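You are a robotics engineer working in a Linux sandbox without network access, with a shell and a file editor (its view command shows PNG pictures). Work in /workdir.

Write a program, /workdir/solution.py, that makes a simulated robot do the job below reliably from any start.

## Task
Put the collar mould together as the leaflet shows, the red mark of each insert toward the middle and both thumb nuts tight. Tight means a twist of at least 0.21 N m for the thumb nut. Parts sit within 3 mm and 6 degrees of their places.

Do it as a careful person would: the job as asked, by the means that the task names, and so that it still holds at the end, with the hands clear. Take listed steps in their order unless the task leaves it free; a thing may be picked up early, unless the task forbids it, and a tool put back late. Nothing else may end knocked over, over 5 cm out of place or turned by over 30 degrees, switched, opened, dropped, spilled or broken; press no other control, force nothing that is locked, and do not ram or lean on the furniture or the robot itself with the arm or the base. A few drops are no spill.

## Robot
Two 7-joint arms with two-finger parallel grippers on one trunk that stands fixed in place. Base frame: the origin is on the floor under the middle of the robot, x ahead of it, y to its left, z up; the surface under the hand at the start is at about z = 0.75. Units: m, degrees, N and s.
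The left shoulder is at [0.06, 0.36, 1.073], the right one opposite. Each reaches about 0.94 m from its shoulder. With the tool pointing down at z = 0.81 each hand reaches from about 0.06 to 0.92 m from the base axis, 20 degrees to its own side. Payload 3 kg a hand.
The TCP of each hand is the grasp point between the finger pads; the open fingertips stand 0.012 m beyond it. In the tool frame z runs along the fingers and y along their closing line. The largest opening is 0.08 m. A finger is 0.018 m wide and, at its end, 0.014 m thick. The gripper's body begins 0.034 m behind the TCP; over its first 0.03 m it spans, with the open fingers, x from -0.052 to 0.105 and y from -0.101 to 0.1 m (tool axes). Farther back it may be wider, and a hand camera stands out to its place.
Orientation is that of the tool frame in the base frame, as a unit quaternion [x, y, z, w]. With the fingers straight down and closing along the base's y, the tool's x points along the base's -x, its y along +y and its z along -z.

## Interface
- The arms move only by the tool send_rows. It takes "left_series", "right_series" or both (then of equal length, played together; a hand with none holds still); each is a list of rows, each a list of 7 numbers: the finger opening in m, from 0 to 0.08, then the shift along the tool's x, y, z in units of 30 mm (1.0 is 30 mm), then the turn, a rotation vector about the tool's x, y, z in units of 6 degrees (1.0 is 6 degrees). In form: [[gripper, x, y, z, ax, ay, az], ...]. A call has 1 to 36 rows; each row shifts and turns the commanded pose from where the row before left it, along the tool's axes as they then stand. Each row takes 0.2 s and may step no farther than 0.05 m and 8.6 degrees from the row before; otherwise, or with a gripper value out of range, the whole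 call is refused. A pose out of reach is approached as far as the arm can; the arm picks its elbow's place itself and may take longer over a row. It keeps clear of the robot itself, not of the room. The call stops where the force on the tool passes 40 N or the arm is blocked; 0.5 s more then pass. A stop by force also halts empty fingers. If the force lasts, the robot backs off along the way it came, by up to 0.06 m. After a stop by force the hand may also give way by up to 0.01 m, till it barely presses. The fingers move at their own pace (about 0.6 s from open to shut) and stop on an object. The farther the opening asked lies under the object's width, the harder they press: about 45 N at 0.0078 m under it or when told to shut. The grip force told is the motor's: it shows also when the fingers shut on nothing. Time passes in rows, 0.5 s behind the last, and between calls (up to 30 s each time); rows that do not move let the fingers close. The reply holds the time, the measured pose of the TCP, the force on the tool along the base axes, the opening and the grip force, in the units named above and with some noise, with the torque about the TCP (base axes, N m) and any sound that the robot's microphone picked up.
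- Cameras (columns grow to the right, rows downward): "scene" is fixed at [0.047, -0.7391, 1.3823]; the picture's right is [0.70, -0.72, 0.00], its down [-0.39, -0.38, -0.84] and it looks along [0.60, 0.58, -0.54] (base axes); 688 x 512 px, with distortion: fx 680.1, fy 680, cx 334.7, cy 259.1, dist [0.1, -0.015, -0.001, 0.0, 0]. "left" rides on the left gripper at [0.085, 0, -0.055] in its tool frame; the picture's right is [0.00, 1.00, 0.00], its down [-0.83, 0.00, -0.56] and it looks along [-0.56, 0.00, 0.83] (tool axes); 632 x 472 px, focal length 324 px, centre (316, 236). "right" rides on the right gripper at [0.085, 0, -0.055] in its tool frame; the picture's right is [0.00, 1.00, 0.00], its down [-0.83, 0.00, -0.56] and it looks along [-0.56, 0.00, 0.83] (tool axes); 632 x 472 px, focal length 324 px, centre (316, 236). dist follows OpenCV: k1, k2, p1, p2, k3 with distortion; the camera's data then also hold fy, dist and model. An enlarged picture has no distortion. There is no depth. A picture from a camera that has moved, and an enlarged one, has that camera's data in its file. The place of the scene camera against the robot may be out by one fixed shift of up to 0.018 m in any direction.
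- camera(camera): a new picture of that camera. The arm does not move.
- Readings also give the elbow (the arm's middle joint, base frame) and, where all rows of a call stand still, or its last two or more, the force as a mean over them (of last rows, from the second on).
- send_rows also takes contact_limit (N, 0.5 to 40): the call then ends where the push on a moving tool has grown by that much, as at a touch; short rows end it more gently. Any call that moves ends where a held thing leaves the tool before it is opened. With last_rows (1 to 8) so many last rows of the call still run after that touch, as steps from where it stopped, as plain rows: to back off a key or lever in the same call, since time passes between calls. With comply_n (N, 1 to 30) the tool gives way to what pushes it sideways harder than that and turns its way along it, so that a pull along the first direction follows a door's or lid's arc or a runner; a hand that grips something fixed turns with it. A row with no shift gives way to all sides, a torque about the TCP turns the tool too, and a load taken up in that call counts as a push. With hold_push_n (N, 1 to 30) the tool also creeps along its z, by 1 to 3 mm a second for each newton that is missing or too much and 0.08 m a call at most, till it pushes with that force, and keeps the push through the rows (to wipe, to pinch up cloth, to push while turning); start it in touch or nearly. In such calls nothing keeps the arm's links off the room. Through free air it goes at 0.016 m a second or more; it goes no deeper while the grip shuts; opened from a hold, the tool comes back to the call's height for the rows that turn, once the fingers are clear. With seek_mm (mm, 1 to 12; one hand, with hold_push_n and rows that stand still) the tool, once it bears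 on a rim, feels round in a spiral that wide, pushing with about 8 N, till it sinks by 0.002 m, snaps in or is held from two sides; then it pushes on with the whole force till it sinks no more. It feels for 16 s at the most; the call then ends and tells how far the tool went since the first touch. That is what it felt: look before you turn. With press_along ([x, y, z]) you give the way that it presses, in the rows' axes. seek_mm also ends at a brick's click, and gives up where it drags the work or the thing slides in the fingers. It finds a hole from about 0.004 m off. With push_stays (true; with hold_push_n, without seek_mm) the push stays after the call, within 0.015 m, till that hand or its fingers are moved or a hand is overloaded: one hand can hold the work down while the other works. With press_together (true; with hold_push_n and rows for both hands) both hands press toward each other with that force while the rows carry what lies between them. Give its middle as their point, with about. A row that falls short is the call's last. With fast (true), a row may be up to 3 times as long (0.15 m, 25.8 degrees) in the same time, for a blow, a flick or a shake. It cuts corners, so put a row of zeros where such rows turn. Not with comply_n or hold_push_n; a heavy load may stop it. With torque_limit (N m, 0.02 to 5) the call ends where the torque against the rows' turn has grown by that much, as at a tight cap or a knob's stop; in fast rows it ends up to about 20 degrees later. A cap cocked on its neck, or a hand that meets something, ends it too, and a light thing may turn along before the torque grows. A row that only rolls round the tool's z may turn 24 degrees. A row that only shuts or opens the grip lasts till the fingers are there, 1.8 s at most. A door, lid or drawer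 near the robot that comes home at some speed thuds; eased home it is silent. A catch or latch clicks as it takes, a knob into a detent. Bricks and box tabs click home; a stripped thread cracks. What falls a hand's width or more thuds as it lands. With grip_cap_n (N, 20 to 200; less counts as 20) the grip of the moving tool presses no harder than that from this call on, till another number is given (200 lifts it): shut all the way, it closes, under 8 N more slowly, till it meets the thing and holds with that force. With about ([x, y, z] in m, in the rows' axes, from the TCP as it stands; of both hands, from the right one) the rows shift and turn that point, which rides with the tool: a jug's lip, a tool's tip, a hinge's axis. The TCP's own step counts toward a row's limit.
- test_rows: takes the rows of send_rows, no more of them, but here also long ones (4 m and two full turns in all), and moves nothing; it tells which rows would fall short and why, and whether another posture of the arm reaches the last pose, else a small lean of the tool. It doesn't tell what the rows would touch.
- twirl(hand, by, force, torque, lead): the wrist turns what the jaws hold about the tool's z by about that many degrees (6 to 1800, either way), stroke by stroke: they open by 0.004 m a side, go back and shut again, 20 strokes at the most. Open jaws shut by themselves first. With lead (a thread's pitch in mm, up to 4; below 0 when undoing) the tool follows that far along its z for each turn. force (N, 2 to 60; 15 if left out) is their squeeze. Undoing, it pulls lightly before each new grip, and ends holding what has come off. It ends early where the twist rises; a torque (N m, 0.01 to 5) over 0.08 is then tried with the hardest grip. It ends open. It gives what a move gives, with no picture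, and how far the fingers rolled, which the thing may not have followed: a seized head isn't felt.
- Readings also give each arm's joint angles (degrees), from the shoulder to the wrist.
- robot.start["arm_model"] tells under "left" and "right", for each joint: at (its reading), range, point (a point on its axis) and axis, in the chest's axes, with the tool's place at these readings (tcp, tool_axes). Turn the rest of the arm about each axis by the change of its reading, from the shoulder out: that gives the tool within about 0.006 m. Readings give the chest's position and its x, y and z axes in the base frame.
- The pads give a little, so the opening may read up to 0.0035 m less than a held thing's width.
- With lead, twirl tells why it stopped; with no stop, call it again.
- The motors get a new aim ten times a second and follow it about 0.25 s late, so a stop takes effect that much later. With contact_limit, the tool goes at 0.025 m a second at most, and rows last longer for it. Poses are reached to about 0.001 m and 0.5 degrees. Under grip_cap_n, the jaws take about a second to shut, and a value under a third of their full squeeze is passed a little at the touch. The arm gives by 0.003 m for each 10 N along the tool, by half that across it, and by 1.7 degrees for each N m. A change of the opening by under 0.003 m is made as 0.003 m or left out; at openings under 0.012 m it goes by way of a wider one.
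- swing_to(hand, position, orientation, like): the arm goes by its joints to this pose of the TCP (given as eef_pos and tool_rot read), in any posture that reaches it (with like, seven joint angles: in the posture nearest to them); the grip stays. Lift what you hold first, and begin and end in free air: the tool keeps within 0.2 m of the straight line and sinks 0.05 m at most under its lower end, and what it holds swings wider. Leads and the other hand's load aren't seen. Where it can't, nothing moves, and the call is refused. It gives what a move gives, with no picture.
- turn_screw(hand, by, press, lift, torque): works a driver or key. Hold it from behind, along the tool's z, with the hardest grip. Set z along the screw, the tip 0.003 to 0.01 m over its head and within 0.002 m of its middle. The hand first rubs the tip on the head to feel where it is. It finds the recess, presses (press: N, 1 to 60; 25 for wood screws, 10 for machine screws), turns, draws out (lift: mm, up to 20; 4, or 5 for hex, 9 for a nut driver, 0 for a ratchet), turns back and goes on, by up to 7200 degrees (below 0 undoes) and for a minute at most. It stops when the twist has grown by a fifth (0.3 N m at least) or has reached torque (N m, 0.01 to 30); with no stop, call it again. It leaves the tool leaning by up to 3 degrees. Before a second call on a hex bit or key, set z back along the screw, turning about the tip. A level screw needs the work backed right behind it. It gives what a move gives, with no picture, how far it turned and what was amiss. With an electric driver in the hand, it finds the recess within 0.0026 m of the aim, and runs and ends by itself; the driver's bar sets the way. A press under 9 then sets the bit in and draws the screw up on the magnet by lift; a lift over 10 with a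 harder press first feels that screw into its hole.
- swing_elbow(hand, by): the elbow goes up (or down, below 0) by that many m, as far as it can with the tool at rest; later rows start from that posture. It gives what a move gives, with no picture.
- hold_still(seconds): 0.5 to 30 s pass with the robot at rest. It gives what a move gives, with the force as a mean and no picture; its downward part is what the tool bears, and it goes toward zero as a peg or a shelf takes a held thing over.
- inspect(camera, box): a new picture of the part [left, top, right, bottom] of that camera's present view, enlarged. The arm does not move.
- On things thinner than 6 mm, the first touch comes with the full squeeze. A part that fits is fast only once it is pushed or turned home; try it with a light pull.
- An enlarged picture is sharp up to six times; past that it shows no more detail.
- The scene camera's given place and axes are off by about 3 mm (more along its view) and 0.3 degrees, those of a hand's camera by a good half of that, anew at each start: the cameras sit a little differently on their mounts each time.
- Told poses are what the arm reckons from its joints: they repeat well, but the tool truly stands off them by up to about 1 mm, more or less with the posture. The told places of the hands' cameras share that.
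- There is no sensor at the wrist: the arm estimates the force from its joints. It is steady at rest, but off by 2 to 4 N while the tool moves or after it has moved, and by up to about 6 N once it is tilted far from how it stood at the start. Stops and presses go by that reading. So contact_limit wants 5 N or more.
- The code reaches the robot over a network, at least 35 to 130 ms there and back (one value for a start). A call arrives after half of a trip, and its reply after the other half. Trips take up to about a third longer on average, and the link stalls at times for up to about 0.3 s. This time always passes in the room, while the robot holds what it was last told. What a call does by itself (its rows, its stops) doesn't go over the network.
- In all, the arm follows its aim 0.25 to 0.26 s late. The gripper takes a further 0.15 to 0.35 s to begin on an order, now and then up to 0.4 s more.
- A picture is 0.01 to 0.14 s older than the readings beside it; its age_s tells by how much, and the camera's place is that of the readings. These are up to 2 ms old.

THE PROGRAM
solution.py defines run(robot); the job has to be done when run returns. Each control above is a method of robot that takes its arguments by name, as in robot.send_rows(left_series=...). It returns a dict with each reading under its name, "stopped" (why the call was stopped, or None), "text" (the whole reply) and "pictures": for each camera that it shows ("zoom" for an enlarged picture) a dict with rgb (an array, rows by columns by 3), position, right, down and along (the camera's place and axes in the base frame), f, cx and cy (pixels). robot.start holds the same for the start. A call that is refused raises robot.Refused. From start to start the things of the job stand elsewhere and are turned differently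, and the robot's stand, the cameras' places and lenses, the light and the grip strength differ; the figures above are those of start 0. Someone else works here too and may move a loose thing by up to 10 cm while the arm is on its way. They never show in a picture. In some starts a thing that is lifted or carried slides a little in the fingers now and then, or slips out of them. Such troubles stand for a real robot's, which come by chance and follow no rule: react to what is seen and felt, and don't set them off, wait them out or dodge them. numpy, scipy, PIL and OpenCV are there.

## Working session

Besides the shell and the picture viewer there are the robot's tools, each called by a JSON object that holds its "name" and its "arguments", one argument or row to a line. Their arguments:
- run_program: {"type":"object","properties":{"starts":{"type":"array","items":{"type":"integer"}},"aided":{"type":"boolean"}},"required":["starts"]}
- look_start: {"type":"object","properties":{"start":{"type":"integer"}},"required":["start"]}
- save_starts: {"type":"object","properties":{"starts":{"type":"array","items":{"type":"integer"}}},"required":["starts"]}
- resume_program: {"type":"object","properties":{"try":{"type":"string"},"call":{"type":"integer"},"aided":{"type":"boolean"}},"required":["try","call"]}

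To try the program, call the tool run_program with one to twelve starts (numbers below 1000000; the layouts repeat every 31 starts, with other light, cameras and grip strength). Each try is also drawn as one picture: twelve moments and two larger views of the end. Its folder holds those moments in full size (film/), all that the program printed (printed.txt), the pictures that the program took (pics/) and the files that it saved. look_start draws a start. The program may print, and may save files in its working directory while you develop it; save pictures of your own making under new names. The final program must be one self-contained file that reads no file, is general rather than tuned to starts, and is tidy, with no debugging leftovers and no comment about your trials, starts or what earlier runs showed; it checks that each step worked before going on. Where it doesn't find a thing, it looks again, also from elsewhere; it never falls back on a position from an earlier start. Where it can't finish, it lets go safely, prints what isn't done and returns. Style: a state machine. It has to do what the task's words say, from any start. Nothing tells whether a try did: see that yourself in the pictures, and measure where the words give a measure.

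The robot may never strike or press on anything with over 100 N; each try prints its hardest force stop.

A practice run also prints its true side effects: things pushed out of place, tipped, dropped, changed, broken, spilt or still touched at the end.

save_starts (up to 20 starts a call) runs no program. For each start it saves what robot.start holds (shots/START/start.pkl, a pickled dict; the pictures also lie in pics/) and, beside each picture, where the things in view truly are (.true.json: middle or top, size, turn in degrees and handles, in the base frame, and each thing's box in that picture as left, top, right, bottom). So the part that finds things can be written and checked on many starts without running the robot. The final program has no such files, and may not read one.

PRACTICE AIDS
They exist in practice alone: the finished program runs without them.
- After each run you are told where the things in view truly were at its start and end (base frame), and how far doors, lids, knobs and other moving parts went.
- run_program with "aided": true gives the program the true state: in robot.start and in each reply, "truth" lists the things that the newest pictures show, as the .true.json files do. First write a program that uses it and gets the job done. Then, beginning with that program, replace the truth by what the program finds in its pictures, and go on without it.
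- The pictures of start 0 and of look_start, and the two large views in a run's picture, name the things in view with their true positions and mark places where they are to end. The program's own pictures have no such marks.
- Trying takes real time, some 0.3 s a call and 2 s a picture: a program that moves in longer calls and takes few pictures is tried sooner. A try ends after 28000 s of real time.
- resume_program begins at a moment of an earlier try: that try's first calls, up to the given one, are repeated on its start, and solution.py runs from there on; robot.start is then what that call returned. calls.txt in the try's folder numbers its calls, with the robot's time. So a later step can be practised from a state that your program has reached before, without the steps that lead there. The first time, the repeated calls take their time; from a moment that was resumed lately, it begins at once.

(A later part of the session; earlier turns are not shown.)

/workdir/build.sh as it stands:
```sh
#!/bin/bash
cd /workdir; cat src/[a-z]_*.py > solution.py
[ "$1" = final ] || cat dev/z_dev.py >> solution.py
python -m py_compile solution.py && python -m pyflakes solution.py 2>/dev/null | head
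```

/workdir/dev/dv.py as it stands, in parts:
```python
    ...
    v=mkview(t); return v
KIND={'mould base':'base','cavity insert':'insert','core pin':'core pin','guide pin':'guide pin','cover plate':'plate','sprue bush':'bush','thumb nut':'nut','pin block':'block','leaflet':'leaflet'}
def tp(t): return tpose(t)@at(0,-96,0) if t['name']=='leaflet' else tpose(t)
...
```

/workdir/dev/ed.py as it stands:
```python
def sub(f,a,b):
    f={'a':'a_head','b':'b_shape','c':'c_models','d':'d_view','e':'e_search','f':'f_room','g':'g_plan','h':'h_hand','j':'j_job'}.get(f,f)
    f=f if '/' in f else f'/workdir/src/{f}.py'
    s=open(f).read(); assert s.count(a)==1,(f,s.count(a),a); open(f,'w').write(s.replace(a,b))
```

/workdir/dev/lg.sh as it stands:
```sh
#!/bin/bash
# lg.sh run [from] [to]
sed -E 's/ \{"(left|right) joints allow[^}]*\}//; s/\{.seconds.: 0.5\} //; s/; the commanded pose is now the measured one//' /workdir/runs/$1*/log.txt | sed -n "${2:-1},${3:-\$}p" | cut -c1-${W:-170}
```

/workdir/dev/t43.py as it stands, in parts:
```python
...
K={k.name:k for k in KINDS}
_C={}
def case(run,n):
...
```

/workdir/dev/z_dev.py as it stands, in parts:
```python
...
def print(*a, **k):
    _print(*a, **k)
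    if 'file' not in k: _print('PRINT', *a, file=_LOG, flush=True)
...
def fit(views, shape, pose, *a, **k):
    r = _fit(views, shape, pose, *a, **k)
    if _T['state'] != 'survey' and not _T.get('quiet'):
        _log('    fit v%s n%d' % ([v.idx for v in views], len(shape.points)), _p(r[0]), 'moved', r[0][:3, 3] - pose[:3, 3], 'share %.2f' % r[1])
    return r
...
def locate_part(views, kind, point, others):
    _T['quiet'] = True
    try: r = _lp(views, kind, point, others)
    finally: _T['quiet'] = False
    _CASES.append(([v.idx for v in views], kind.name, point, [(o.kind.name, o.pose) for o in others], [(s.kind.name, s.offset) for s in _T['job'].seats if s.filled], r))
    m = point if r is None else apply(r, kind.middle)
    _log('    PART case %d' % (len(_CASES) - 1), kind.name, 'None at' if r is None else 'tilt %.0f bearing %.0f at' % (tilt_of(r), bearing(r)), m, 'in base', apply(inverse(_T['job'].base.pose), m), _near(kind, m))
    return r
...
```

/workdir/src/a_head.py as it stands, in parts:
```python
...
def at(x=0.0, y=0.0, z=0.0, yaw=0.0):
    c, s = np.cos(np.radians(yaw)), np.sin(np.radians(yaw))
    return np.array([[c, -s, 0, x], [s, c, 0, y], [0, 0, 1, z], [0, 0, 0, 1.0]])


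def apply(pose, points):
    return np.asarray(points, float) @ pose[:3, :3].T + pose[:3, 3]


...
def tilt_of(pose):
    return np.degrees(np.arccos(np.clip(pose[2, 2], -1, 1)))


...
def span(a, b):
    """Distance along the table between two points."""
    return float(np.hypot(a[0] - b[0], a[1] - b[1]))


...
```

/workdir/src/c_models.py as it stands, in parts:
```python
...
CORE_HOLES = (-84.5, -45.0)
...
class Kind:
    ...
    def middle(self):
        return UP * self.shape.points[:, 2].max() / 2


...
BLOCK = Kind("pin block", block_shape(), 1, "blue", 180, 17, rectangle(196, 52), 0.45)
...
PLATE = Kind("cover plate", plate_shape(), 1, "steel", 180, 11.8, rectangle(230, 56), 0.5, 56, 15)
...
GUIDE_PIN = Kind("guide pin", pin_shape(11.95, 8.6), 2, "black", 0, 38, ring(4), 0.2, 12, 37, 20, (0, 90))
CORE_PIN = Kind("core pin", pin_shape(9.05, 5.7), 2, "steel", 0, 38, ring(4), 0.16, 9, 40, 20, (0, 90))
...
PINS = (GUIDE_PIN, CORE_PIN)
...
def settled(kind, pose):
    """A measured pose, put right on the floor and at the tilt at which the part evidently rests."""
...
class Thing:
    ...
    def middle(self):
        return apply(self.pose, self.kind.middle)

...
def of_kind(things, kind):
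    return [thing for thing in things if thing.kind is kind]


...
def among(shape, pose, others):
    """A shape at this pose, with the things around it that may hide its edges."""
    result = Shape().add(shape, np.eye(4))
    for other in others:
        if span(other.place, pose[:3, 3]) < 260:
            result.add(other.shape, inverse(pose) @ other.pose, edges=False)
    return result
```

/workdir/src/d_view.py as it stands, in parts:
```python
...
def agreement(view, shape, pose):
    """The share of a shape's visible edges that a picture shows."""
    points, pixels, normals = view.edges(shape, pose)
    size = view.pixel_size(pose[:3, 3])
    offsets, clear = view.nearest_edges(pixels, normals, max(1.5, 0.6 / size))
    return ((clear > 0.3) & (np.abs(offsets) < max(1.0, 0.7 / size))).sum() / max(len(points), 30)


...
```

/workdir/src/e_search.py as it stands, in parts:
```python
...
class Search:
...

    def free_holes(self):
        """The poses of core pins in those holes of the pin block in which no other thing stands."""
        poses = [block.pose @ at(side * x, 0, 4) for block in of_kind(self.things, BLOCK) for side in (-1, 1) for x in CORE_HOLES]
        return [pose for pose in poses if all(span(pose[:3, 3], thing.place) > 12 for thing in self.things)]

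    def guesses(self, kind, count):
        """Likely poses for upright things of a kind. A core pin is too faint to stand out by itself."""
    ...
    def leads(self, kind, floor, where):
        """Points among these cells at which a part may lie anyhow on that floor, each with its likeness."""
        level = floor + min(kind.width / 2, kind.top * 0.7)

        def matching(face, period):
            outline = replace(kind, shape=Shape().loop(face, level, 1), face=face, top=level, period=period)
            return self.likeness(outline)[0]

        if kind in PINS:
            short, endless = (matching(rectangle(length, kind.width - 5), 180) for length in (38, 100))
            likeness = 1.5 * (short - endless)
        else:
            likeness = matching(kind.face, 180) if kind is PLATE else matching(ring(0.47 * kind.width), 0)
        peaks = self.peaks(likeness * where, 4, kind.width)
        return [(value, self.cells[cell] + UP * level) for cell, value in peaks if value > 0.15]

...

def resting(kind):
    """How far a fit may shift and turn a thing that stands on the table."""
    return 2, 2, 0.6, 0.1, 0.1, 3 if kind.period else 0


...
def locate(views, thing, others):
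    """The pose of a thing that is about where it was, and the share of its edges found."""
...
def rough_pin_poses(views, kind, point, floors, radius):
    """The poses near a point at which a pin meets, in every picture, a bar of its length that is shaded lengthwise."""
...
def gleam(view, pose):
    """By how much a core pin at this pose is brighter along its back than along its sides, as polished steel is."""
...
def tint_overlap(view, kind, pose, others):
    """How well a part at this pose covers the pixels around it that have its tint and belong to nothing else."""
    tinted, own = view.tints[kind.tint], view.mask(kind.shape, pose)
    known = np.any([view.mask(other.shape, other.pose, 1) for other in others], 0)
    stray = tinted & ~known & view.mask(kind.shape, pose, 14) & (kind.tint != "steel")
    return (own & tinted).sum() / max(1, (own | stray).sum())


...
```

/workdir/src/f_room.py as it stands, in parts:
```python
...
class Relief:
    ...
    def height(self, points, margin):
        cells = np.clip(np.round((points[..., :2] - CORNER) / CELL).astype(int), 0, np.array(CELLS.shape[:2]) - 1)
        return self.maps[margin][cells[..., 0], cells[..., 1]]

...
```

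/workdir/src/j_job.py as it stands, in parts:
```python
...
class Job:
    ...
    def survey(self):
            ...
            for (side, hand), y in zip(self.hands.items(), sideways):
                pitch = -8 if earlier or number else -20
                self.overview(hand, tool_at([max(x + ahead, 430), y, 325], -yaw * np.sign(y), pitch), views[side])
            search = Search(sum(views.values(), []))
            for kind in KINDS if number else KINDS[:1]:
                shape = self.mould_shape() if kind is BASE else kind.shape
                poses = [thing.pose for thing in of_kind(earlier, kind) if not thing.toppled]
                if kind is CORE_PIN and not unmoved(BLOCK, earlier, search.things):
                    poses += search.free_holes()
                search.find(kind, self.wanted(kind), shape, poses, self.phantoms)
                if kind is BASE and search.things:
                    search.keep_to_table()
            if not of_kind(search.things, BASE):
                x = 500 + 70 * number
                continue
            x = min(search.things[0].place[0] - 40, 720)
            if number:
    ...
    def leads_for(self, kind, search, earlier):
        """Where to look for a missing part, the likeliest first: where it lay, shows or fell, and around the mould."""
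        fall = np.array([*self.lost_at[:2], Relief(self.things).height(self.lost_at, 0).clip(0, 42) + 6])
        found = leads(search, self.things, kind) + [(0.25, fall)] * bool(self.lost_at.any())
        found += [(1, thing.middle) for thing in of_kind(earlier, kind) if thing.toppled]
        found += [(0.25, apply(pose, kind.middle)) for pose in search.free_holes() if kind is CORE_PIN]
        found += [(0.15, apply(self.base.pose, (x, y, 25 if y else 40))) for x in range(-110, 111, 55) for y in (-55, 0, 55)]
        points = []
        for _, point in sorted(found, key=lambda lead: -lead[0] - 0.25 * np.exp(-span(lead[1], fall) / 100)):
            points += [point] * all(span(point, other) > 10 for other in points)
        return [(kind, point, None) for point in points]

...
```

```bash
cd /workdir/dev; python - <<'E'
from ed import sub
sub('e','''    def free_holes(self):
        """The poses of core pins in those holes of the pin block in which no other thing stands."""
        poses = [block.pose @ at(side * x, 0, 4) for block in of_kind(self.things, BLOCK) for side in (-1, 1) for x in CORE_HOLES]
        return [pose for pose in poses if all(span(pose[:3, 3], thing.place) > 12 for thing in self.things)]

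''','')
sub('e','''def resting(kind):''','''def free_holes(things):
    """The poses of core pins in those holes of the pin block in which no other thing stands."""
    poses = [block.pose @ at(side * x, 0, 4) for block in of_kind(things, BLOCK) for side in (-1, 1) for x in CORE_HOLES]
    return [pose for pose in poses if all(span(pose[:3, 3], thing.place) > 12 for thing in things)]


def resting(kind):''')
sub('e','''    if kind in PINS:
        for pose in rough_pin_poses(''','''    for pose in free_holes(others) if kind is CORE_PIN else ():
        if span(pose[:3, 3], point) < radius:
            yield locate(views, Thing(kind, pose, kind.shape), others)[0]
    if kind in PINS:
        for pose in rough_pin_poses(''')
sub('j','poses += search.free_holes()','poses += free_holes(search.things)')
sub('j','for pose in search.free_holes() if kind','for pose in free_holes(self.things) if kind')
E
cat dv.py | head -20
cat > t60.py <<'E'
from t43 import *
import t43
for run in '038_start63 034_start20 034_start5 029_start0 029_start15 029_start20'.split():
    t43._C.clear(); case(run,0); C=t43._C[run][1]
    for n,c in enumerate(C):
        if c[1]!='core pin': continue
        O=[Thing(K[k],p,K[k].shape) for k,p in c[3]]
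        hs=[h for h in free_holes(O) if span(h[:3,3],c[2])<29]
        if not hs: continue
        V,kind,point,O,res,T=case(run,n)
        for h in hs:
            pose,sh=locate(V,Thing(kind,h,kind.shape),O)
            shares=[agreement(v,among(kind.shape,pose,O),pose) for v in V]
            m=apply(pose,kind.middle)
            d=min([(np.linalg.norm(t[0]-m),t[1]) for t in T],default=(999,0))
            print(run,n,'true' if d[0]<4 else '    ','d %.0f'%d[0],'share %.2f'%sh,np.round(shares,2),'gleam',np.round([gleam(v,pose) for v in V[1:3]],2),'ovl %.2f'%np.mean([tint_overlap(v,kind,pose,O) for v in V[::3]]))
E
cd ..; ./build.sh; cd dev; python t60.py
```

```text
import glob,pickle,json,sys,os
src=''.join(open(f).read() for f in sorted(glob.glob('/workdir/src/[a-z]_*.py')))
DBG=[]
exec(compile(src,'sol','exec'))
from mont import mont
def mkview(t,opening=80.,mount=None):
    return View(t[1],frame(t[2]*1000-TABLE_ORIGIN,t[3]),opening,mount)
def startview(s,side):
    r=pickle.load(open(f'/workdir/shots/{s}/start.pkl','rb'))
    return View(r['pictures'][side],frame(np.array(r[side+'_eef_pos'])*1000-TABLE_ORIGIN,Rotation.from_quat(r[side+'_tool_rot']).as_matrix()),r[side+'_opening']*1000)
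def rect(v,pose,xr,yr,s=10,gain=1.5,g=5):
    xs=np.arange(xr[0],xr[1],1/s); ys=np.arange(yr[1],yr[0],-1/s)
    X=np.stack(np.broadcast_arrays(xs[None,:],ys[:,None],0.),-1)
    im=np.clip(sample(v.rgb,v.project(apply(pose,X)))*gain,0,255).astype(np.uint8)[:,:,::-1].copy()
    for x in np.arange(np.ceil(xr[0]/g)*g,xr[1],g):
        u=int(round((x-xr[0])*s))
        if x%max(2*g,10 if s<10 else 0)==0: cv2.putText(im,'%d'%x,(u-8,12),0,.4,(0,255,255))
        for y in np.arange(np.ceil(yr[0]/g)*g,yr[1],g):
            w=int(round((yr[1]-y)*s)); cv2.circle(im,(u,w),1,(0,255,255),-1)
            if u<g*s and y%(2*g)==0: cv2.putText(im,'%d'%y,(2,w+4),0,.4,(0,255,255))
038_start63 0 true d 1 share 0.80 [0.76 0.9  0.8  0.63] gleam [0.03 0.  ] ovl 0.34
038_start63 1 true d 1 share 0.73 [0.67 0.85 0.81 0.54] gleam [0. 0.] ovl 0.34
038_start63 2 true d 1 share 0.83 [0.78 0.96 0.86 0.7 ] gleam [0.09 0.  ] ovl 0.35
038_start63 3 true d 1 share 0.78 [0.77 0.86 0.85 0.64] gleam [0. 0.] ovl 0.33
038_start63 4      d 137 share 0.24 [0.28 0.46 0.11 0.04] gleam [0.02 0.01] ovl 0.09
038_start63 14      d 86 share 0.13 [0.11 0.22 0.07 0.09] gleam [0. 0.] ovl 0.00
038_start63 15      d 137 share 0.20 [0.17 0.33 0.12 0.05] gleam [0.03 0.  ] ovl 0.04
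038_start63 36 true d 1 share 0.80 [0.67 0.87 0.87 0.74] gleam [0. 0.] ovl 0.29
038_start63 41 true d 1 share 0.72 [0.49 0.82 0.83 0.68] gleam [0. 0.] ovl 0.33
038_start63 44      d 176 share 0.20 [0.05 0.18 0.26 0.19] gleam [0.   0.01] ovl 0.02
038_start63 48 true d 1 share 0.82 [0.67 0.89 0.89 0.77] gleam [0. 0.] ovl 0.33
038_start63 53      d 46 share 0.10 [0.07 0.14 0.08 0.05] gleam [0. 0.] ovl 0.13
038_start63 55      d 136 share 0.10 [0.1  0.22 0.06 0.  ] gleam [0. 0.] ovl 0.00
038_start63 70 true d 1 share 0.80 [0.52 0.83 0.92 0.79] gleam [0.02 0.  ] ovl 0.30
038_start63 75 true d 1 share 0.73 [0.57 0.76 0.87 0.68] gleam [0.02 0.  ] ovl 0.32
038_start63 76 true d 1 share 0.80 [0.54 0.9  0.9  0.8 ] gleam [0.03 0.  ] ovl 0.32
038_start63 82 true d 1 share 0.80 [0.54 0.84 0.9  0.78] gleam [0.02 0.  ] ovl 0.29
038_start63 87      d 47 share 0.10 [0.1  0.15 0.05 0.07] gleam [0.   0.01] ovl 0.00
038_start63 89      d 136 share 0.10 [0.07 0.15 0.1  0.06] gleam [0. 0.] ovl 0.00
038_start63 90      d 176 share 0.13 [0.12 0.16 0.11 0.09] gleam [0.   0.01] ovl 0.01
038_start63 101 true d 1 share 0.77 [0.56 0.75 0.91 0.77] gleam [0.04 0.05] ovl 0.34
038_start63 106 true d 1 share 0.73 [0.56 0.77 0.86 0.71] gleam [0. 0.] ovl 0.31
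038_start63 107 true d 1 share 0.82 [0.68 0.89 0.94 0.76] gleam [0.02 0.  ] ovl 0.32
038_start63 111      d 176 share 0.11 [0.08 0.24 0.11 0.04] gleam [0.   0.01] ovl 0.01
038_start63 115 true d 1 share 0.79 [0.58 0.84 0.91 0.76] gleam [0.02 0.  ] ovl 0.30
038_start63 117      d 44 share 0.09 [0.1  0.17 0.11 0.  ] gleam [0.   0.01] ovl 0.00
038_start63 118      d 135 share 0.09 [0.07 0.17 0.04 0.01] gleam [0. 0.] ovl 0.00
038_start63 120      d 176 share 0.16 [0.1  0.19 0.18 0.12] gleam [0.   0.02] ovl 0.00
038_start63 134 true d 1 share 0.84 [0.77 0.94 0.88 0.66] gleam [0. 0.] ovl 0.30
038_start63 140 true d 1 share 0.81 [0.74 0.86 0.85 0.72] gleam [0.01 0.  ] ovl 0.31
038_start63 141 true d 1 share 0.73 [0.57 0.85 0.76 0.54] gleam [0. 0.] ovl 0.29
038_start63 149 true d 1 share 0.79 [0.71 0.86 0.88 0.68] gleam [0. 0.] ovl 0.30
038_start63 151      d 42 share 0.06 [0.07 0.12 0.02 0.01] gleam [0.   0.01] ovl 0.00
038_start63 152      d 134 share 0.10 [0.12 0.19 0.09 0.  ] gleam [0. 0.] ovl 0.00
038_start63 154      d 173 share 0.09 [0.06 0.12 0.09 0.02] gleam [0. 0.] ovl 0.00
038_start63 168 true d 1 share 0.80 [0.78 0.9  0.84 0.62] gleam [0.05 0.01] ovl 0.34
038_start63 172 true d 1 share 0.70 [0.54 0.88 0.78 0.51] gleam [0. 0.] ovl 0.28
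038_start63 177      d 171 share 0.14 [0.08 0.24 0.13 0.11] gleam [0. 0.] ovl 0.00
038_start63 181 true d 1 share 0.80 [0.76 0.92 0.82 0.6 ] gleam [0. 0.] ovl 0.30
038_start63 183      d 43 share 0.10 [0.11 0.17 0.09 0.01] gleam [0.   0.01] ovl 0.00
038_start63 184      d 135 share 0.11 [0.1  0.14 0.09 0.04] gleam [0. 0.] ovl 0.00
038_start63 186      d 173 share 0.09 [0.08 0.14 0.06 0.04] gleam [0. 0.] ovl 0.00
034_start20 0      d 40 share 0.16 [0.15 0.19 0.11 0.05] gleam [0. 0.] ovl 0.09
034_start20 3 true d 1 share 0.83 [0.81 0.92 0.86 0.66] gleam [0.   0.04] ovl 0.26
034_start20 7      d 137 share 0.22 [0.21 0.28 0.2  0.06] gleam [0.03 0.  ] ovl 0.02
034_start20 32      d 131 share 0.20 [0.11 0.34 0.17 0.11] gleam [0. 0.] ovl 0.00
034_start20 33      d 260 share 0.16 [0.12 0.21 0.17 0.07] gleam [0. 0.] ovl 0.00
034_start20 34      d 94 share 0.17 [0.22 0.22 0.17 0.04] gleam [0.   0.01] ovl 0.06
034_start20 35      d 221 share 0.14 [0.12 0.13 0.27 0.01] gleam [0. 0.] ovl 0.00
034_start20 37      d 95 share 0.20 [0.24 0.37 0.1  0.04] gleam [0.   0.01] ovl 0.00
034_start20 38      d 222 share 0.12 [0.1  0.18 0.12 0.07] gleam [0. 0.] ovl 0.00
034_start20 39      d 262 share 0.23 [0.16 0.27 0.22 0.12] gleam [0.   0.08] ovl 0.00
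034_start20 46      d 132 share 0.11 [0.1  0.17 0.12 0.02] gleam [0.   0.01] ovl 0.00
034_start20 47      d 262 share 0.17 [0.11 0.23 0.21 0.1 ] gleam [0. 0.] ovl 0.00
034_start20 48      d 96 share 0.15 [0.19 0.17 0.11 0.02] gleam [0.   0.01] ovl 0.06
034_start20 49      d 96 share 0.17 [0.15 0.23 0.11 0.04] gleam [0.   0.02] ovl 0.01
034_start20 50      d 92 share 0.17 [0.21 0.29 0.1  0.03] gleam [0. 0.] ovl 0.10
034_start20 51      d 96 share 0.15 [0.19 0.26 0.1  0.02] gleam [0.   0.02] ovl 0.07
034_start20 55      d 261 share 0.15 [0.13 0.23 0.14 0.04] gleam [0.   0.01] ovl 0.04
034_start20 80      d 125 share 0.09 [0.13 0.1  0.11 0.03] gleam [0. 0.] ovl 0.00
034_start20 81      d 257 share 0.19 [0.16 0.27 0.23 0.05] gleam [0. 0.] ovl 0.00
034_start20 82      d 92 share 0.18 [0.22 0.24 0.15 0.07] gleam [0.   0.03] ovl 0.08
034_start20 83      d 90 share 0.17 [0.17 0.23 0.22 0.05] gleam [0.   0.02] ovl 0.11
034_start5 2      d 55 share 0.11 [0.08 0.14 0.11 0.11] gleam [0. 0.] ovl 0.10
034_start5 14      d 217 share 0.19 [0.19 0.24 0.1  0.06] gleam [0.01 0.01] ovl 0.08
029_start0 1      d 37 share 0.14 [0.12 0.24 0.11 0.06] gleam [0.   0.01] ovl 0.13
029_start0 2      d 41 share 0.16 [0.13 0.24 0.18 0.09] gleam [0. 0.] ovl 0.19
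029_start0 3      d 45 share 0.12 [0.14 0.22 0.08 0.04] gleam [0. 0.] ovl 0.21
029_start0 5      d 40 share 0.13 [0.16 0.18 0.1  0.02] gleam [0. 0.] ovl 0.13
029_start0 6      d 45 share 0.17 [0.09 0.24 0.11 0.09] gleam [0.   0.01] ovl 0.20
029_start0 7      d 42 share 0.15 [0.15 0.23 0.11 0.09] gleam [0. 0.] ovl 0.18
029_start0 8      d 179 share 0.17 [0.1  0.26 0.16 0.08] gleam [0.01 0.  ] ovl 0.06
029_start0 9      d 180 share 0.13 [0.18 0.23 0.13 0.01] gleam [0.   0.01] ovl 0.08
029_start0 10      d 178 share 0.17 [0.13 0.22 0.21 0.06] gleam [0. 0.] ovl 0.05
029_start0 16      d 350 share 0.12 [0.12 0.18 0.06 0.02] gleam [0.07 0.07] ovl 0.18
029_start0 17      d 344 share 0.11 [0.11 0.19 0.05 0.04] gleam [0. 0.] ovl 0.01
029_start0 18      d 180 share 0.14 [0.08 0.19 0.18 0.06] gleam [0. 0.] ovl 0.19
029_start0 19      d 176 share 0.19 [0.17 0.23 0.18 0.08] gleam [0.   0.01] ovl 0.19
029_start0 20      d 346 share 0.13 [0.16 0.18 0.09 0.03] gleam [0. 0.] ovl 0.02
029_start0 21      d 180 share 0.18 [0.11 0.27 0.15 0.06] gleam [0. 0.] ovl 0.14
029_start0 23      d 346 share 0.12 [0.12 0.15 0.06 0.08] gleam [0. 0.] ovl 0.04
029_start0 24      d 181 share 0.22 [0.13 0.25 0.28 0.12] gleam [0.01 0.  ] ovl 0.15
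029_start0 27      d 335 share 0.08 [0.18 0.09 0.06 0.  ] gleam [0. 0.] ovl 0.03
029_start0 28      d 183 share 0.17 [0.19 0.21 0.18 0.04] gleam [0. 0.] ovl 0.13
029_start0 31      d 183 share 0.16 [0.14 0.21 0.14 0.1 ] gleam [0. 0.] ovl 0.01
029_start0 35      d 189 share 0.13 [0.07 0.22 0.12 0.06] gleam [0. 0.] ovl 0.08
029_start0 36      d 183 share 0.17 [0.18 0.28 0.12 0.07] gleam [0.   0.01] ovl 0.12
029_start0 37      d 183 share 0.20 [0.19 0.21 0.18 0.06] gleam [0. 0.] ovl 0.02
029_start15 2      d 49 share 0.16 [0.31 0.39 0.   0.  ] gleam [0.01 0.  ] ovl 0.30
029_start15 3      d 134 share 0.19 [0.2  0.28 0.17 0.1 ] gleam [0. 0.] ovl 0.03
029_start15 4      d 135 share 0.15 [0.2  0.24 0.12 0.08] gleam [0. 0.] ovl 0.02
029_start15 5      d 39 share 0.13 [0.11 0.19 0.07 0.05] gleam [0. 0.] ovl 0.13
029_start15 6      d 40 share 0.11 [0.11 0.14 0.05 0.06] gleam [0.   0.02] ovl 0.16
029_start15 8      d 40 share 0.11 [0.12 0.12 0.1  0.04] gleam [0. 0.] ovl 0.13
029_start15 9      d 41 share 0.10 [0.11 0.18 0.07 0.  ] gleam [0. 0.] ovl 0.14
029_start15 15      d 40 share 0.13 [0.12 0.21 0.09 0.09] gleam [0. 0.] ovl 0.00
029_start15 16      d 175 share 0.10 [0.1  0.16 0.04 0.02] gleam [0. 0.] ovl 0.00
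029_start15 17      d 146 share 0.13 [0.12 0.16 0.09 0.06] gleam [0. 0.] ovl 0.04
029_start15 18      d 147 share 0.12 [0.1  0.18 0.07 0.1 ] gleam [0. 0.] ovl 0.15
029_start15 20      d 146 share 0.13 [0.11 0.14 0.16 0.12] gleam [0. 0.] ovl 0.11
029_start15 22      d 146 share 0.13 [0.14 0.19 0.09 0.07] gleam [0. 0.] ovl 0.04
029_start15 23      d 147 share 0.11 [0.13 0.15 0.05 0.05] gleam [0.   0.01] ovl 0.05
029_start15 26      d 296 share 0.18 [0.15 0.25 0.15 0.08] gleam [0. 0.] ovl 0.01
029_start20 2      d 350 share 0.22 [0.24 0.29 0.27 0.12] gleam [0.02 0.  ] ovl 0.04
029_start20 3      d 222 share 0.17 [0.15 0.23 0.18 0.05] gleam [0. 0.] ovl 0.00
029_start20 4      d 187 share 0.16 [0.15 0.14 0.13 0.12] gleam [0. 0.] ovl 0.07
029_start20 8      d 184 share 0.19 [0.19 0.29 0.17 0.05] gleam [0.   0.01] ovl 0.03
029_start20 12      d 224 share 0.12 [0.1  0.14 0.14 0.06] gleam [0. 0.] ovl 0.00
029_start20 13      d 348 share 0.17 [0.13 0.18 0.21 0.11] gleam [0. 0.] ovl 0.00
029_start20 14      d 191 share 0.15 [0.17 0.26 0.1  0.01] gleam [0.   0.02] ovl 0.05
029_start20 15      d 193 share 0.24 [0.18 0.34 0.23 0.09] gleam [0.   0.03] ovl 0.00
029_start20 18      d 192 share 0.20 [0.23 0.37 0.1  0.05] gleam [0.   0.02] ovl 0.00
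029_start20 19      d 192 share 0.20 [0.21 0.4  0.02 0.09] gleam [0.   0.01] ovl 0.00
029_start20 27      d 192 share 0.20 [0.21 0.34 0.11 0.05] gleam [0.   0.02] ovl 0.00
029_start20 44      d 192 share 0.21 [0.21 0.35 0.12 0.06] gleam [0.   0.01] ovl 0.00
029_start20 52      d 337 share 0.15 [0.17 0.23 0.13 0.04] gleam [0.   0.01] ovl 0.12
029_start20 59      d 193 share 0.22 [0.18 0.3  0.23 0.1 ] gleam [0.   0.02] ovl 0.00
```

```bash
cd /workdir/dev; python - <<'E'
from ed import sub
sub('e','''        if share < {CORE_PIN: 0.42, GUIDE_PIN: 0.48, PLATE: 0.5}.get(kind, 0.58) or not borne or middle[2] < relief.height(middle, 0) - 8:
            continue
        if kind is CORE_PIN and share < 0.6 and min(gleam(view, pose) for view in views[1:3]) < 0.15:
            continue
        overlap = np.mean([tint_overlap(view, kind, pose, others) for view in views[::3]])
        merit = share + overlap / 2 + 0.04 * (settled(kind, pose) is not pose)
        if overlap > 0.5 and merit > best_merit:
            best, best_merit = pose, merit
''','''        needed = {CORE_PIN: 0.42, GUIDE_PIN: 0.48, PLATE: 0.5}.get(kind, 0.58)
        if share < needed or not borne or middle[2] < relief.height(middle, 0) - 8:
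            continue
        overlap = np.mean([tint_overlap(view, kind, pose, others) for view in views[::3]])
        merit, plausible = share + overlap / 2 + 0.04 * (settled(kind, pose) is not pose), overlap > 0.5
        if kind is CORE_PIN:    # it takes on the colour of what it mirrors
            plausible = share > 0.58 or (plausible and min(gleam(view, pose) for view in views[1:3]) > 0.15)
        if plausible and merit > best_merit:
            best, best_merit = pose, merit
''')
E
cat > t61.py <<'E'
from t43 import *
import t43
cv2.setNumThreads(1)
for run in sys.argv[1:]:
    t43._C.clear(); case(run,0); C=t43._C[run][1]
    for n,c in enumerate(C):
        if c[1]!='core pin' or (run=='038_start63' and n>75): continue
        V,kind,point,O,res,T=case(run,n)
        r=locate_part(V,kind,point,O)
        m=point if r is None else apply(r,kind.middle)
        d=min([(np.linalg.norm(t[0]-m),t[1]) for t in T],default=(999,0))
        if r is not None or d[0]<25: print(run,n,'old',res is not None,'new',r is not None,'d %.0f'%d[0],'tilt',d[1],'%.0f'%tilt_of(r) if r is not None else '',flush=True)
E
(OMP_NUM_THREADS=1 python t61.py 038_start63 029_start0 029_start15 029_start2 030_start11 030_start5 030_start9 > t61a.txt 2>&1 &) ; (OMP_NUM_THREADS=1 python t61.py 034_start20 034_start5 029_start20 > t61b.txt 2>&1 &); cd ..; W=230 dev/lg.sh 038_start65 | grep -n -A75 "^TAKE_NUT" | grep -v "fit v" | head -150
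```

```text
366:TAKE_NUT t=249 call 250
367-  #251 251.7 r send_6  (671.4 -178.7 123.5 y107.0 t0.3) o42.1 g0 F[0 0 1] T0.00 el[ 286 -317  555]   
368-  #252 253.5 r send_6  (671.9 -178.8 121.3 y153.1 t0.3) o42.1 g0 F[-1 -1  0] T0.00 el[ 293 -336  551]   
369-  #253 255.1 r send_5  (671.1 -178.8 120.5 y-168.5 t0.1) o42.1 g0 F[ 0 -1  1] T0.03 el[ 297 -354  548]   
370-  #254 256.2 r swing0 {'by': 0.2} (670.9 -178.4 119.7 y-168.7 t0.2) o42.1 g0 F[ 0 -1  1] T-0.03 el[ 289 -323  553]   
371-  #255 257.2 r hold_0 (670.9 -178.4 119.7 y-168.7 t0.2) o42.1 g0 F[ 0 -1  1] T-0.02 el[ 288 -323  553]   
375-  #258 258.7 r send_2  (672.4 -178.7 95.8 y-168.2 t0.3) o42.1 g0 F[ 0 -1  1] T0.00 el[ 300 -322  542]   
376-  #259 260.1 r send_4 {'contact_limit': 9} (671.6 -179.6 77.6 y-168.7 t0.2) o42.1 g0 F[ 0 -1  0] T0.04 el[ 306 -321  534]   
377-  #260 261.8 r send_1  (671.2 -178.8 77.9 y-168.8 t0.4) o30.2 g20 F[ 0 -1  0] T0.08 el[ 306 -320  534]   
378-RUN_DOWN t=262 call 260
379-  #261 265.7 r send_12 {'torque_limit': 0.35, 'hold_push_n': 4} (672.5 -179.2 77.7 y-69.1 t0.4) o29.9 g20 F[2 1 4] T0.01 el[ 269 -203  518]   
380-    STROKE 260 turned 261 stop 0 nut yaw 80.0 z 0.82
381-  #262 270.3 r send_13  (671.7 -178.8 75.4 y-168.0 t0.1) o30.2 g20 F[ 1 -1  1] T0.11 el[ 311 -336  530]   
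382-  #263 273.3 r send_12 {'torque_limit': 0.35} (672.2 -179.0 75.0 y-68.7 t0.2) o30.2 g20 F[3 1 1] T0.01 el[ 270 -202  517]   
383-    STROKE 260 turned 260 stop 0 nut yaw 179.0 z 0.819
384-  #264 277.6 r send_13  (671.7 -178.9 74.9 y-167.9 t0.5) o30.2 g20 F[0 1 0] T-0.03 el[ 311 -335  530]   
385-  #265 280.6 r send_12 {'torque_limit': 0.35} (672.2 -179.0 74.5 y-68.2 t0.4) o30.2 g20 F[3 1 1] T0.04 el[ 270 -202  516]   
386-    STROKE 260 turned 260 stop 0 nut yaw -80.0 z 0.818
387-  #266 285.0 r send_13  (671.5 -179.0 73.7 y-168.3 t0.3) o30.6 g20 F[ 0 -2  0] T-0.02 el[ 312 -336  529]   
388-  #267 288.1 r send_12 {'torque_limit': 0.35} (672.3 -179.1 72.9 y-69.0 t0.3) o30.6 g20 F[4 2 1] T0.09 el[ 272 -205  517]   
389-    STROKE 260 turned 260 stop 0 nut yaw 19.0 z 0.817
390-  #268 292.7 r send_13  (671.3 -178.9 72.0 y-167.8 t0.4) o30.6 g20 F[0 0 0] T0.07 el[ 313 -338  528]   
391-  #269 295.6 r send_12 {'torque_limit': 0.35} (672.0 -178.6 71.8 y-68.4 t0.3) o30.2 g20 F[2 3 0] T0.02 el[ 272 -205  517]   
392-    STROKE 260 turned 260 stop 0 nut yaw 123.0 z 0.816
393-  #270 299.8 r send_13  (671.0 -179.0 71.9 y-168.2 t0.3) o30.2 g20 F[-1 -2  0] T0.07 el[ 314 -340  528]   
394-  #271 302.8 r send_12 {'torque_limit': 0.35} (672.3 -179.7 71.3 y-68.2 t0.3) o30.2 g20 F[3 0 1] T-0.10 el[ 272 -204  516]   
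395-    STROKE 260 turned 260 stop 0 nut yaw -137.0 z 0.815
396-  #272 307.1 r send_13  (671.5 -179.1 71.5 y-168.4 t0.1) o30.2 g20 F[1 0 1] T0.04 el[ 313 -337  528]   
397-  #273 310.1 r send_12 {'torque_limit': 0.35} (671.9 -179.1 71.2 y-68.8 t0.3) o30.2 g20 F[2 3 0] T0.13 el[ 273 -207  517]   
398-    STROKE 260 turned 260 stop 0 nut yaw -36.0 z 0.814
399-TIGHTEN t=310 call 273
400-  #274 314.7 r send_13  (671.1 -179.2 71.4 y-168.0 t0.0) o30.6 g21 F[ 0 -1  0] T0.06 el[ 314 -340  527]   
401-  #275 318.9 r send_18 {'torque_limit': 0.3} (672.0 -178.3 71.3 y91.8 t0.0) o30.6 g20 F[3 2 1] T-0.03 el[ 300 -288  532]   
402-    STROKE 100 turned 100 stop 0 nut yaw -136.0 z 0.814
403-  #276 322.0 r send_7  (671.4 -179.0 71.9 y-168.2 t0.2) o29.9 g20 F[0 0 0] T-0.01 el[ 314 -339  528]   
404-  #277 326.2 r send_18 {'torque_limit': 0.3} (671.8 -178.5 71.7 y91.6 t0.2) o29.9 g20 F[0 2 0] T0.00 el[ 301 -291  532]   
405-    STROKE 100 turned 100 stop 0 nut yaw 124.0 z 0.813
406-  #278 329.4 r send_7  (671.5 -178.9 71.8 y-168.6 t0.3) o30.2 g20 F[0 3 0] T0.02 el[ 315 -343  527]   
407-  #279 333.5 r send_18 {'torque_limit': 0.3} (671.8 -178.7 71.6 y91.5 t0.2) o30.2 g20 F[1 3 0] T-0.03 el[ 301 -292  533]   
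408-    STROKE 100 turned 100 stop 0 nut yaw 24.0 z 0.813
409-  #280 336.5 r send_7  (671.2 -179.2 71.0 y-168.3 t0.3) o30.2 g20 F[-1  0  0] T0.06 el[ 314 -340  528]   
410-  #281 341.5 r send_18 {'torque_limit': 0.3} (671.9 -179.4 71.1 y91.7 t0.4) o30.6 g20 F[5 0 0] T0.08 el[ 300 -289  533]   
411-    STROKE 100 turned 100 stop 0 nut yaw -38.0 z 0.813
412-  #282 345.1 r send_7  (671.5 -179.1 71.3 y-168.4 t0.3) o30.6 g20 F[0 0 1] T-0.12 el[ 314 -340  527]   
413-  #283 351.2 r send_18 {'torque_limit': 0.3} (671.9 -179.8 71.6 y91.6 t0.0) o30.6 g20 F[5 0 0] T0.05 el[ 300 -290  533]   
414-    STROKE 100 turned 100 stop 0 nut yaw -39.0 z 0.813
415-  #284 354.2 r send_7  (671.1 -179.0 71.9 y-168.4 t0.2) o30.2 g20 F[-3  1  1] T0.02 el[ 314 -340  528]   
416-  #285 360.4 r send_18 {'torque_limit': 0.3} (671.8 -179.2 71.8 y91.8 t0.2) o30.6 g20 F[1 0 1] T0.18 el[ 301 -293  533]   
417-    STROKE 100 turned 100 stop 0 nut yaw -39.0 z 0.813
418-  #286 363.5 r send_7  (671.9 -178.8 71.3 y-168.7 t0.2) o30.2 g20 F[1 1 0] T0.03 el[ 315 -342  526]   
419-  #287 369.7 r send_18 {'torque_limit': 0.3} (671.9 -179.7 71.6 y98.5 t0.2) o30.6 g20 F[ 0 -1  1] T-0.02 el[ 302 -294  533]  stopped in row 18 (right hand): the torque grew by the amount asked 
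420-    STROKE 100 turned 93 stop 1 nut yaw -40.0 z 0.813
421-  #288 372.5 r send_6  (672.0 -178.8 71.9 y-168.3 t0.4) o30.2 g20 F[-1  1  0] T0.04 el[ 315 -341  527]   
422-  #289 378.7 r send_18 {'torque_limit': 0.3} (672.0 -180.0 71.9 y91.8 t0.3) o30.6 g20 F[ 0 -1  0] T0.17 el[ 300 -291  533]   
423-    STROKE 100 turned 100 stop 0 nut yaw -41.0 z 0.813
424-  #290 381.8 r send_7  (671.4 -178.7 71.4 y-168.6 t0.5) o30.2 g20 F[-2  1  0] T-0.04 el[ 314 -342  527]   
425-  #291 388.8 r send_18 {'torque_limit': 0.3} (671.8 -179.8 71.6 y91.6 t0.4) o30.6 g20 F[ 0 -1  1] T0.09 el[ 301 -294  533]   
426-    STROKE 100 turned 100 stop 0 nut yaw -41.0 z 0.813
427-  #292 392.0 r send_7  (671.5 -178.9 71.0 y-168.8 t0.4) o30.2 g20 F[0 2 1] T-0.14 el[ 315 -344  526]   
428-  #293 393.1 r send_18 {'torque_limit': 0.3} (672.0 -178.8 71.0 y-170.4 t0.3) o30.6 g20 F[1 1 2] T-0.07 el[ 316 -344  526]  stopped in row 3 (right hand): the torque grew by the amount asked 
429-    STROKE 100 turned 2 stop 1 nut yaw -41.0 z 0.813
430-  #294 394.9 r send_3  (671.9 -178.8 71.0 y-168.8 t0.3) o30.2 g21 F[ 0 -1  2] T0.01 el[ 316 -345  525]   
431-  #295 398.4 r send_18 {'torque_limit': 0.3} (671.9 -179.1 71.1 y147.5 t0.2) o30.2 g20 F[ 0 -1  0] T-0.10 el[ 311 -324  529]  stopped in row 9 (right hand): the torque grew by the amount asked 
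432-    STROKE 100 turned 44 stop 1 nut yaw -42.0 z 0.813
433-  #296 400.9 r send_4  (671.7 -178.8 71.2 y-168.1 t0.3) o30.2 g20 F[ 0 -2  1] T0.15 el[ 317 -349  524]   
434-  #297 405.1 r send_18 {'torque_limit': 0.3} (671.6 -178.9 71.4 y91.8 t0.2) o30.6 g19 F[ 0 -1  0] T0.07 el[ 303 -297  532]   
435-    STROKE 100 turned 100 stop 0 nut yaw -42.0 z 0.813
436-  #298 406.1 r send_1  (671.6 -178.9 71.4 y91.8 t0.2) o42.5 g0 F[ 1 -1  0] T-0.03 el[ 303 -297  532]   
437-  #299 407.6 r send_4  (671.3 -178.9 115.4 y91.8 t0.2) o42.5 g0 F[ 0 -1 -1] T-0.11 el[ 285 -302  553]   
438-  #300 408.6 r hold_0 (671.5 -178.8 115.5 y91.8 t0.2) o42.5 g0 F[ 0 -1  0] T-0.11 el[ 285 -302  553]   
--
468:TAKE_NUT t=437 call 323
469-  #324 439.0 r send_6  (661.7 -31.7 145.5 y48.2 t0.1) o42.5 g0 F[0 0 0] T0.06 el[ 288 -256  533]   
470-  #325 440.8 r send_6  (664.5 -82.2 135.3 y95.8 t0.2) o42.5 g0 F[ 0 -1  0] T0.05 el[ 294 -293  541]   
471-  #326 442.6 r send_6  (667.7 -130.2 123.9 y143.7 t0.0) o42.5 g0 F[-1  0  1] T0.00 el[ 300 -331  542]   
472-  #327 443.7 r swing0 {'by': 0.2} (668.0 -130.5 124.0 y143.4 t0.1) o42.5 g0 F[0 0 1] T0.03 el[ 289 -301  548]   
473-  #328 445.4 r send_6  (670.9 -180.5 112.8 y-168.3 t0.2) o42.5 g0 F[ 1 -1  0] T0.06 el[ 296 -341  547]   
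474-  #329 446.3 r swing0 {'by': 0.2} (670.7 -180.0 112.8 y-168.6 t0.4) o42.5 g0 F[ 1 -1  0] T0.06 el[ 296 -340  547]   
475-  #330 447.4 r hold_0 (670.7 -180.1 112.8 y-168.6 t0.4) o42.5 g0 F[ 1 -1  0] T0.03 el[ 296 -340  547]   
479-  #333 448.8 r send_2  (671.7 -178.6 87.5 y-168.5 t0.3) o42.5 g0 F[ 1 -1  1] T0.12 el[ 307 -339  536]   
480-  #334 450.2 r send_4 {'contact_limit': 9} (671.5 -179.1 71.4 y-168.5 t0.3) o42.5 g0 F[1 0 1] T0.03 el[ 313 -334  528]   
481-  #335 451.9 r send_1  (671.3 -178.9 71.0 y-168.4 t0.4) o30.2 g20 F[0 1 1] T0.14 el[ 313 -334  528]   
482-RUN_DOWN t=452 call 335
483-  #336 456.2 r send_12 {'torque_limit': 0.35, 'hold_push_n': 4} (667.0 -180.9 66.4 y22.3 t0.2) o30.2 g20 F[-3  1  3] T0.00 el[ 290 -256  530]  stopped in row 9 (right hand): the torque grew by the amount asked 
484-    STROKE 260 turned 169 stop 1 nut yaw -45.0 z 0.813
485-  #337 459.2 r send_10  (669.1 -179.2 68.7 y-167.8 t0.3) o30.2 g20 F[0 0 7] T0.12 el[ 316 -346  525]   
486-  #338 462.5 r send_12 {'torque_limit': 0.35} (666.6 -181.0 66.1 y24.0 t0.7) o30.2 g20 F[ 0 -1  3] T0.09 el[ 291 -258  530]  stopped in row 9 (right hand): the torque grew by the amount asked 
487-    STROKE 260 turned 167 stop 1 nut yaw -49.0 z 0.813
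488-TIGHTEN t=462 call 338
489-  #339 465.9 r send_10  (667.8 -179.6 68.6 y-168.7 t0.2) o30.2 g20 F[1 0 6] T0.01 el[ 315 -346  526]   
490-  #340 467.1 r send_18 {'torque_limit': 0.3} (666.7 -179.3 68.4 y-174.7 t0.3) o30.2 g20 F[ 0 -3  3] T0.22 el[ 314 -343  527]  stopped in row 4 (right hand): the torque grew by the amount asked 
491-    STROKE 100 turned 6 stop 1 nut yaw -49.0 z 0.813
492-  #341 468.7 r send_3  (666.7 -179.7 68.5 y-169.3 t0.5) o30.2 g20 F[ 1 -4  2] T-0.07 el[ 315 -346  526]   
493-  #342 473.6 r send_18 {'torque_limit': 0.3} (669.4 -176.7 69.4 y113.9 t0.2) o30.2 g20 F[2 0 2] T-0.02 el[ 306 -309  531]  stopped in row 16 (right hand): the torque grew by the amount asked 
494-    STROKE 100 turned 77 stop 1 nut yaw -49.0 z 0.813
495-  #343 476.4 r send_6  (669.6 -179.5 69.4 y-168.9 t0.2) o30.2 g20 F[ 0 -7  2] T-0.05 el[ 317 -352  524]   
496-  #344 482.1 r send_18 {'torque_limit': 0.3} (670.3 -174.9 69.2 y91.5 t0.2) o30.6 g20 F[6 3 1] T0.05 el[ 304 -298  532]   
497-    STROKE 100 turned 100 stop 0 nut yaw -49.0 z 0.813
498-  #345 485.3 r send_7  (670.0 -179.5 69.6 y-169.0 t0.2) o30.2 g20 F[ 1 -7  1] T-0.01 el[ 318 -354  523]   
499-  #346 489.6 r send_18 {'torque_limit': 0.3} (668.2 -177.3 69.1 y140.4 t0.2) o30.2 g20 F[ 0 -1  1] T0.06 el[ 310 -325  530]  stopped in row 11 (right hand): the torque grew by the amount asked 
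500-    STROKE 100 turned 51 stop 1 nut yaw -49.0 z 0.813
501-  #347 492.4 r send_5  (668.9 -179.9 69.5 y-168.7 t0.2) o30.2 g20 F[ 1 -5  0] T-0.08 el[ 317 -354  524]   
502-  #348 493.6 r send_18 {'torque_limit': 0.3} (669.7 -179.6 69.3 y-175.4 t0.2) o30.2 g20 F[ 0 -2  1] T0.19 el[ 317 -351  524]  stopped in row 4 (right hand): the torque grew by the amount asked 
503-    STROKE 100 turned 7 stop 1 nut yaw -49.0 z 0.813
504-  #349 495.2 r send_3  (669.8 -179.8 69.5 y-169.1 t0.2) o30.2 g20 F[-1 -3  1] T-0.12 el[ 318 -354  523]   
505-  #350 499.4 r send_14 {'torque_limit': 0.44999999999999996} (669.1 -178.4 69.8 y141.7 t0.2) o30.2 g19 F[0 1 1] T0.12 el[ 312 -330  529]   
506-    STROKE 50 turned 50 stop 0 nut yaw -49.0 z 0.813
507-  #351 501.0 r send_1  (669.2 -178.4 69.8 y141.7 t0.2) o42.1 g0 F[-1 -2  1] T-0.07 el[ 312 -330  529]   
508-  #352 502.3 r send_4  (669.2 -179.5 114.7 y141.2 t0.2) o42.1 g0 F[ 0 -1  1] T-0.13 el[ 293 -333  550]   
509-  #353 503.4 r hold_0 (669.3 -179.6 114.2 y141.2 t0.2) o42.1 g0 F[ 0 -1  1] T-0.12 el[ 293 -333  550]   
513-PRINT the thumb nut is tight
514-CHOOSE t=503 call 355
515-  #356 test {'every row is in reach': ''}
516-  #357 test {'every row is in reach': ''}
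517-  leg thumb nut right cost 0.0 grasp (535.2 -377.6 19.0 y75.0 t0.0) goal (670.0 15.9 63.0 y0.0 t0.0) seat
518-APPROACH t=503 call 357
519-  #358 505.6 r send_5  (595.0 -289.3 104.1 y104.1 t0.3) o42.1 g0 F[-1  0 -1] T0.02 el[ 241 -355  595]   
520-  #359 507.0 r send_4  (536.3 -378.0 96.5 y75.0 t0.5) o42.1 g0 F[0 0 1] T0.03 el[ 208 -370  614]   
521-  #360 508.0 r send_2  (534.2 -377.2 64.5 y75.2 t0.3) o42.1 g0 F[ 0 -1  1] T0.10 el[ 232 -373  600] j[ -3  21 -75]  
522-  #361 509.0 r hold_0 (534.2 -377.2 64.6 y75.2 t0.3) o42.1 g0 F[ 0 -1  1] T0.08 el[ 232 -373  600] j[ -3  21 -75]  
524-GRASP t=509 call 363
525-  #364 510.4 r send_3  (536.1 -379.0 35.8 y75.3 t0.1) o42.1 g0 F[0 0 2] T-0.11 el[ 255 -375  585] j[ -4  17 -75]  
526-  #365 511.7 r send_4 {'contact_limit': 9} (535.2 -378.7 18.7 y74.7 t0.2) o42.1 g0 F[-1  0  2] T0.01 el[ 267 -376  575] j[ -4  15 -74]  
527-  #366 513.7 r send_1  (535.3 -378.8 18.8 y74.8 t0.2) o30.2 g20 F[-1  0  2] T-0.04 el[ 267 -377  575] j[ -4  15 -74]  
528-CARRY t=514 call 366
529-  #367 515.1 r send_4  (534.6 -378.6 100.6 y74.8 t0.2) o30.2 g20 F[-1  0  0] T-0.10 el[ 204 -372  616]   
530-  #368 516.7 r send_5  (603.5 -181.6 99.2 y74.8 t0.2) o30.2 g20 F[ 0 -1 -1] T0.00 el[ 257 -312  579]   
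531-  #369 518.3 r send_5  (669.7 15.5 100.2 y75.0 t0.3) o30.2 g20 F[ 0 -2  0] T-0.04 el[ 310 -231  488]   
532-AIM t=518 call 369
533-  #370 519.3 r hold_0 (668.6 15.8 99.7 y75.2 t0.2) o30.2 g20 F[ 0 -2  0] T-0.02 el[ 310 -231  489]   
536-  hold [-0.1 -0.  19.7] axis [-0.1 -0. ] target (669.7 15.8 62.3 y-0.1 t0.0) tool (669.7 15.7 82.0 y74.9 t0.1)
537-LOWER t=519 call 372
538-  #373 520.5 r send_1  (669.8 15.8 99.1 y74.7 t0.1) o30.2 g20 F[ 0 -2  0] T-0.01 el[ 311 -231  488]   
539-  #374 521.3 r send_1  (669.8 15.7 92.8 y74.7 t0.4) o30.2 g20 F[ 0 -2  1] T0.19 el[ 312 -231  486]   
540-  #375 522.9 r send_4 {'contact_limit': 8} (670.0 15.6 80.4 y75.2 t0.4) o30.2 g20 F[ 0 -2  1] T0.16 el[ 315 -230  480]  stopped in row 4 (right hand): the force on the tool changed by as much as was asked; the commanded pose now l
541-RELEASE t=523 call 375
542-  #376 523.9 r send_1  (670.0 15.6 80.4 y75.2 t0.4) o42.1 g0 F[ 0 -1  1] T0.17 el[ 315 -230  480]   
543-  #377 525.3 r send_4  (669.6 16.3 125.6 y75.2 t0.4) o42.1 g0 F[1 0 0] T-0.07 el[ 304 -236  501]   
--
551:TAKE_NUT t=526 call 380
552-  #381 528.6 r send_6  (670.1 16.3 124.0 y121.5 t0.3) o42.1 g0 F[ 0 -1  1] T-0.05 el[ 316 -252  494]   
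553-  #382 530.4 r send_6  (669.5 16.3 120.8 y168.1 t0.3) o42.1 g0 F[-1  0  0] T-0.14 el[ 326 -270  489]   
554-  #383 531.4 r swing0 {'by': 0.2} (669.8 16.0 121.5 y167.9 t0.3) o42.1 g0 F[-1 -1  1] T0.03 el[ 315 -252  496]   
555-  #384 533.0 r send_5  (669.6 15.9 119.6 y-153.3 t0.3) o42.1 g0 F[ 2 -1  0] T-0.06 el[ 323 -262  490]   
556-  #385 534.0 r swing0 {'by': 0.2} (669.7 15.9 119.8 y-153.5 t0.3) o42.1 g0 F[ 1 -1  1] T0.02 el[ 311 -243  495]   
557-  #386 535.1 r hold_0 (669.5 16.1 119.7 y-153.5 t0.3) o42.1 g0 F[ 1 -1  1] T-0.01 el[ 311 -243  495]   
561-  #389 536.6 r send_2  (669.9 16.4 95.4 y-152.9 t0.3) o42.1 g0 F[1 0 1] T0.05 el[ 318 -241  484]   
562-  #390 538.0 r send_4 {'contact_limit': 9} (670.4 16.7 78.9 y-153.5 t0.3) o42.1 g0 F[-1  0  1] T0.13 el[ 322 -238  475]   
563-  #391 539.1 r send_1  (670.5 16.6 78.9 y-153.5 t0.3) o29.9 g20 F[ 0 -1  0] T0.17 el[ 322 -238  475]   
564-RUN_DOWN t=539 call 391
```

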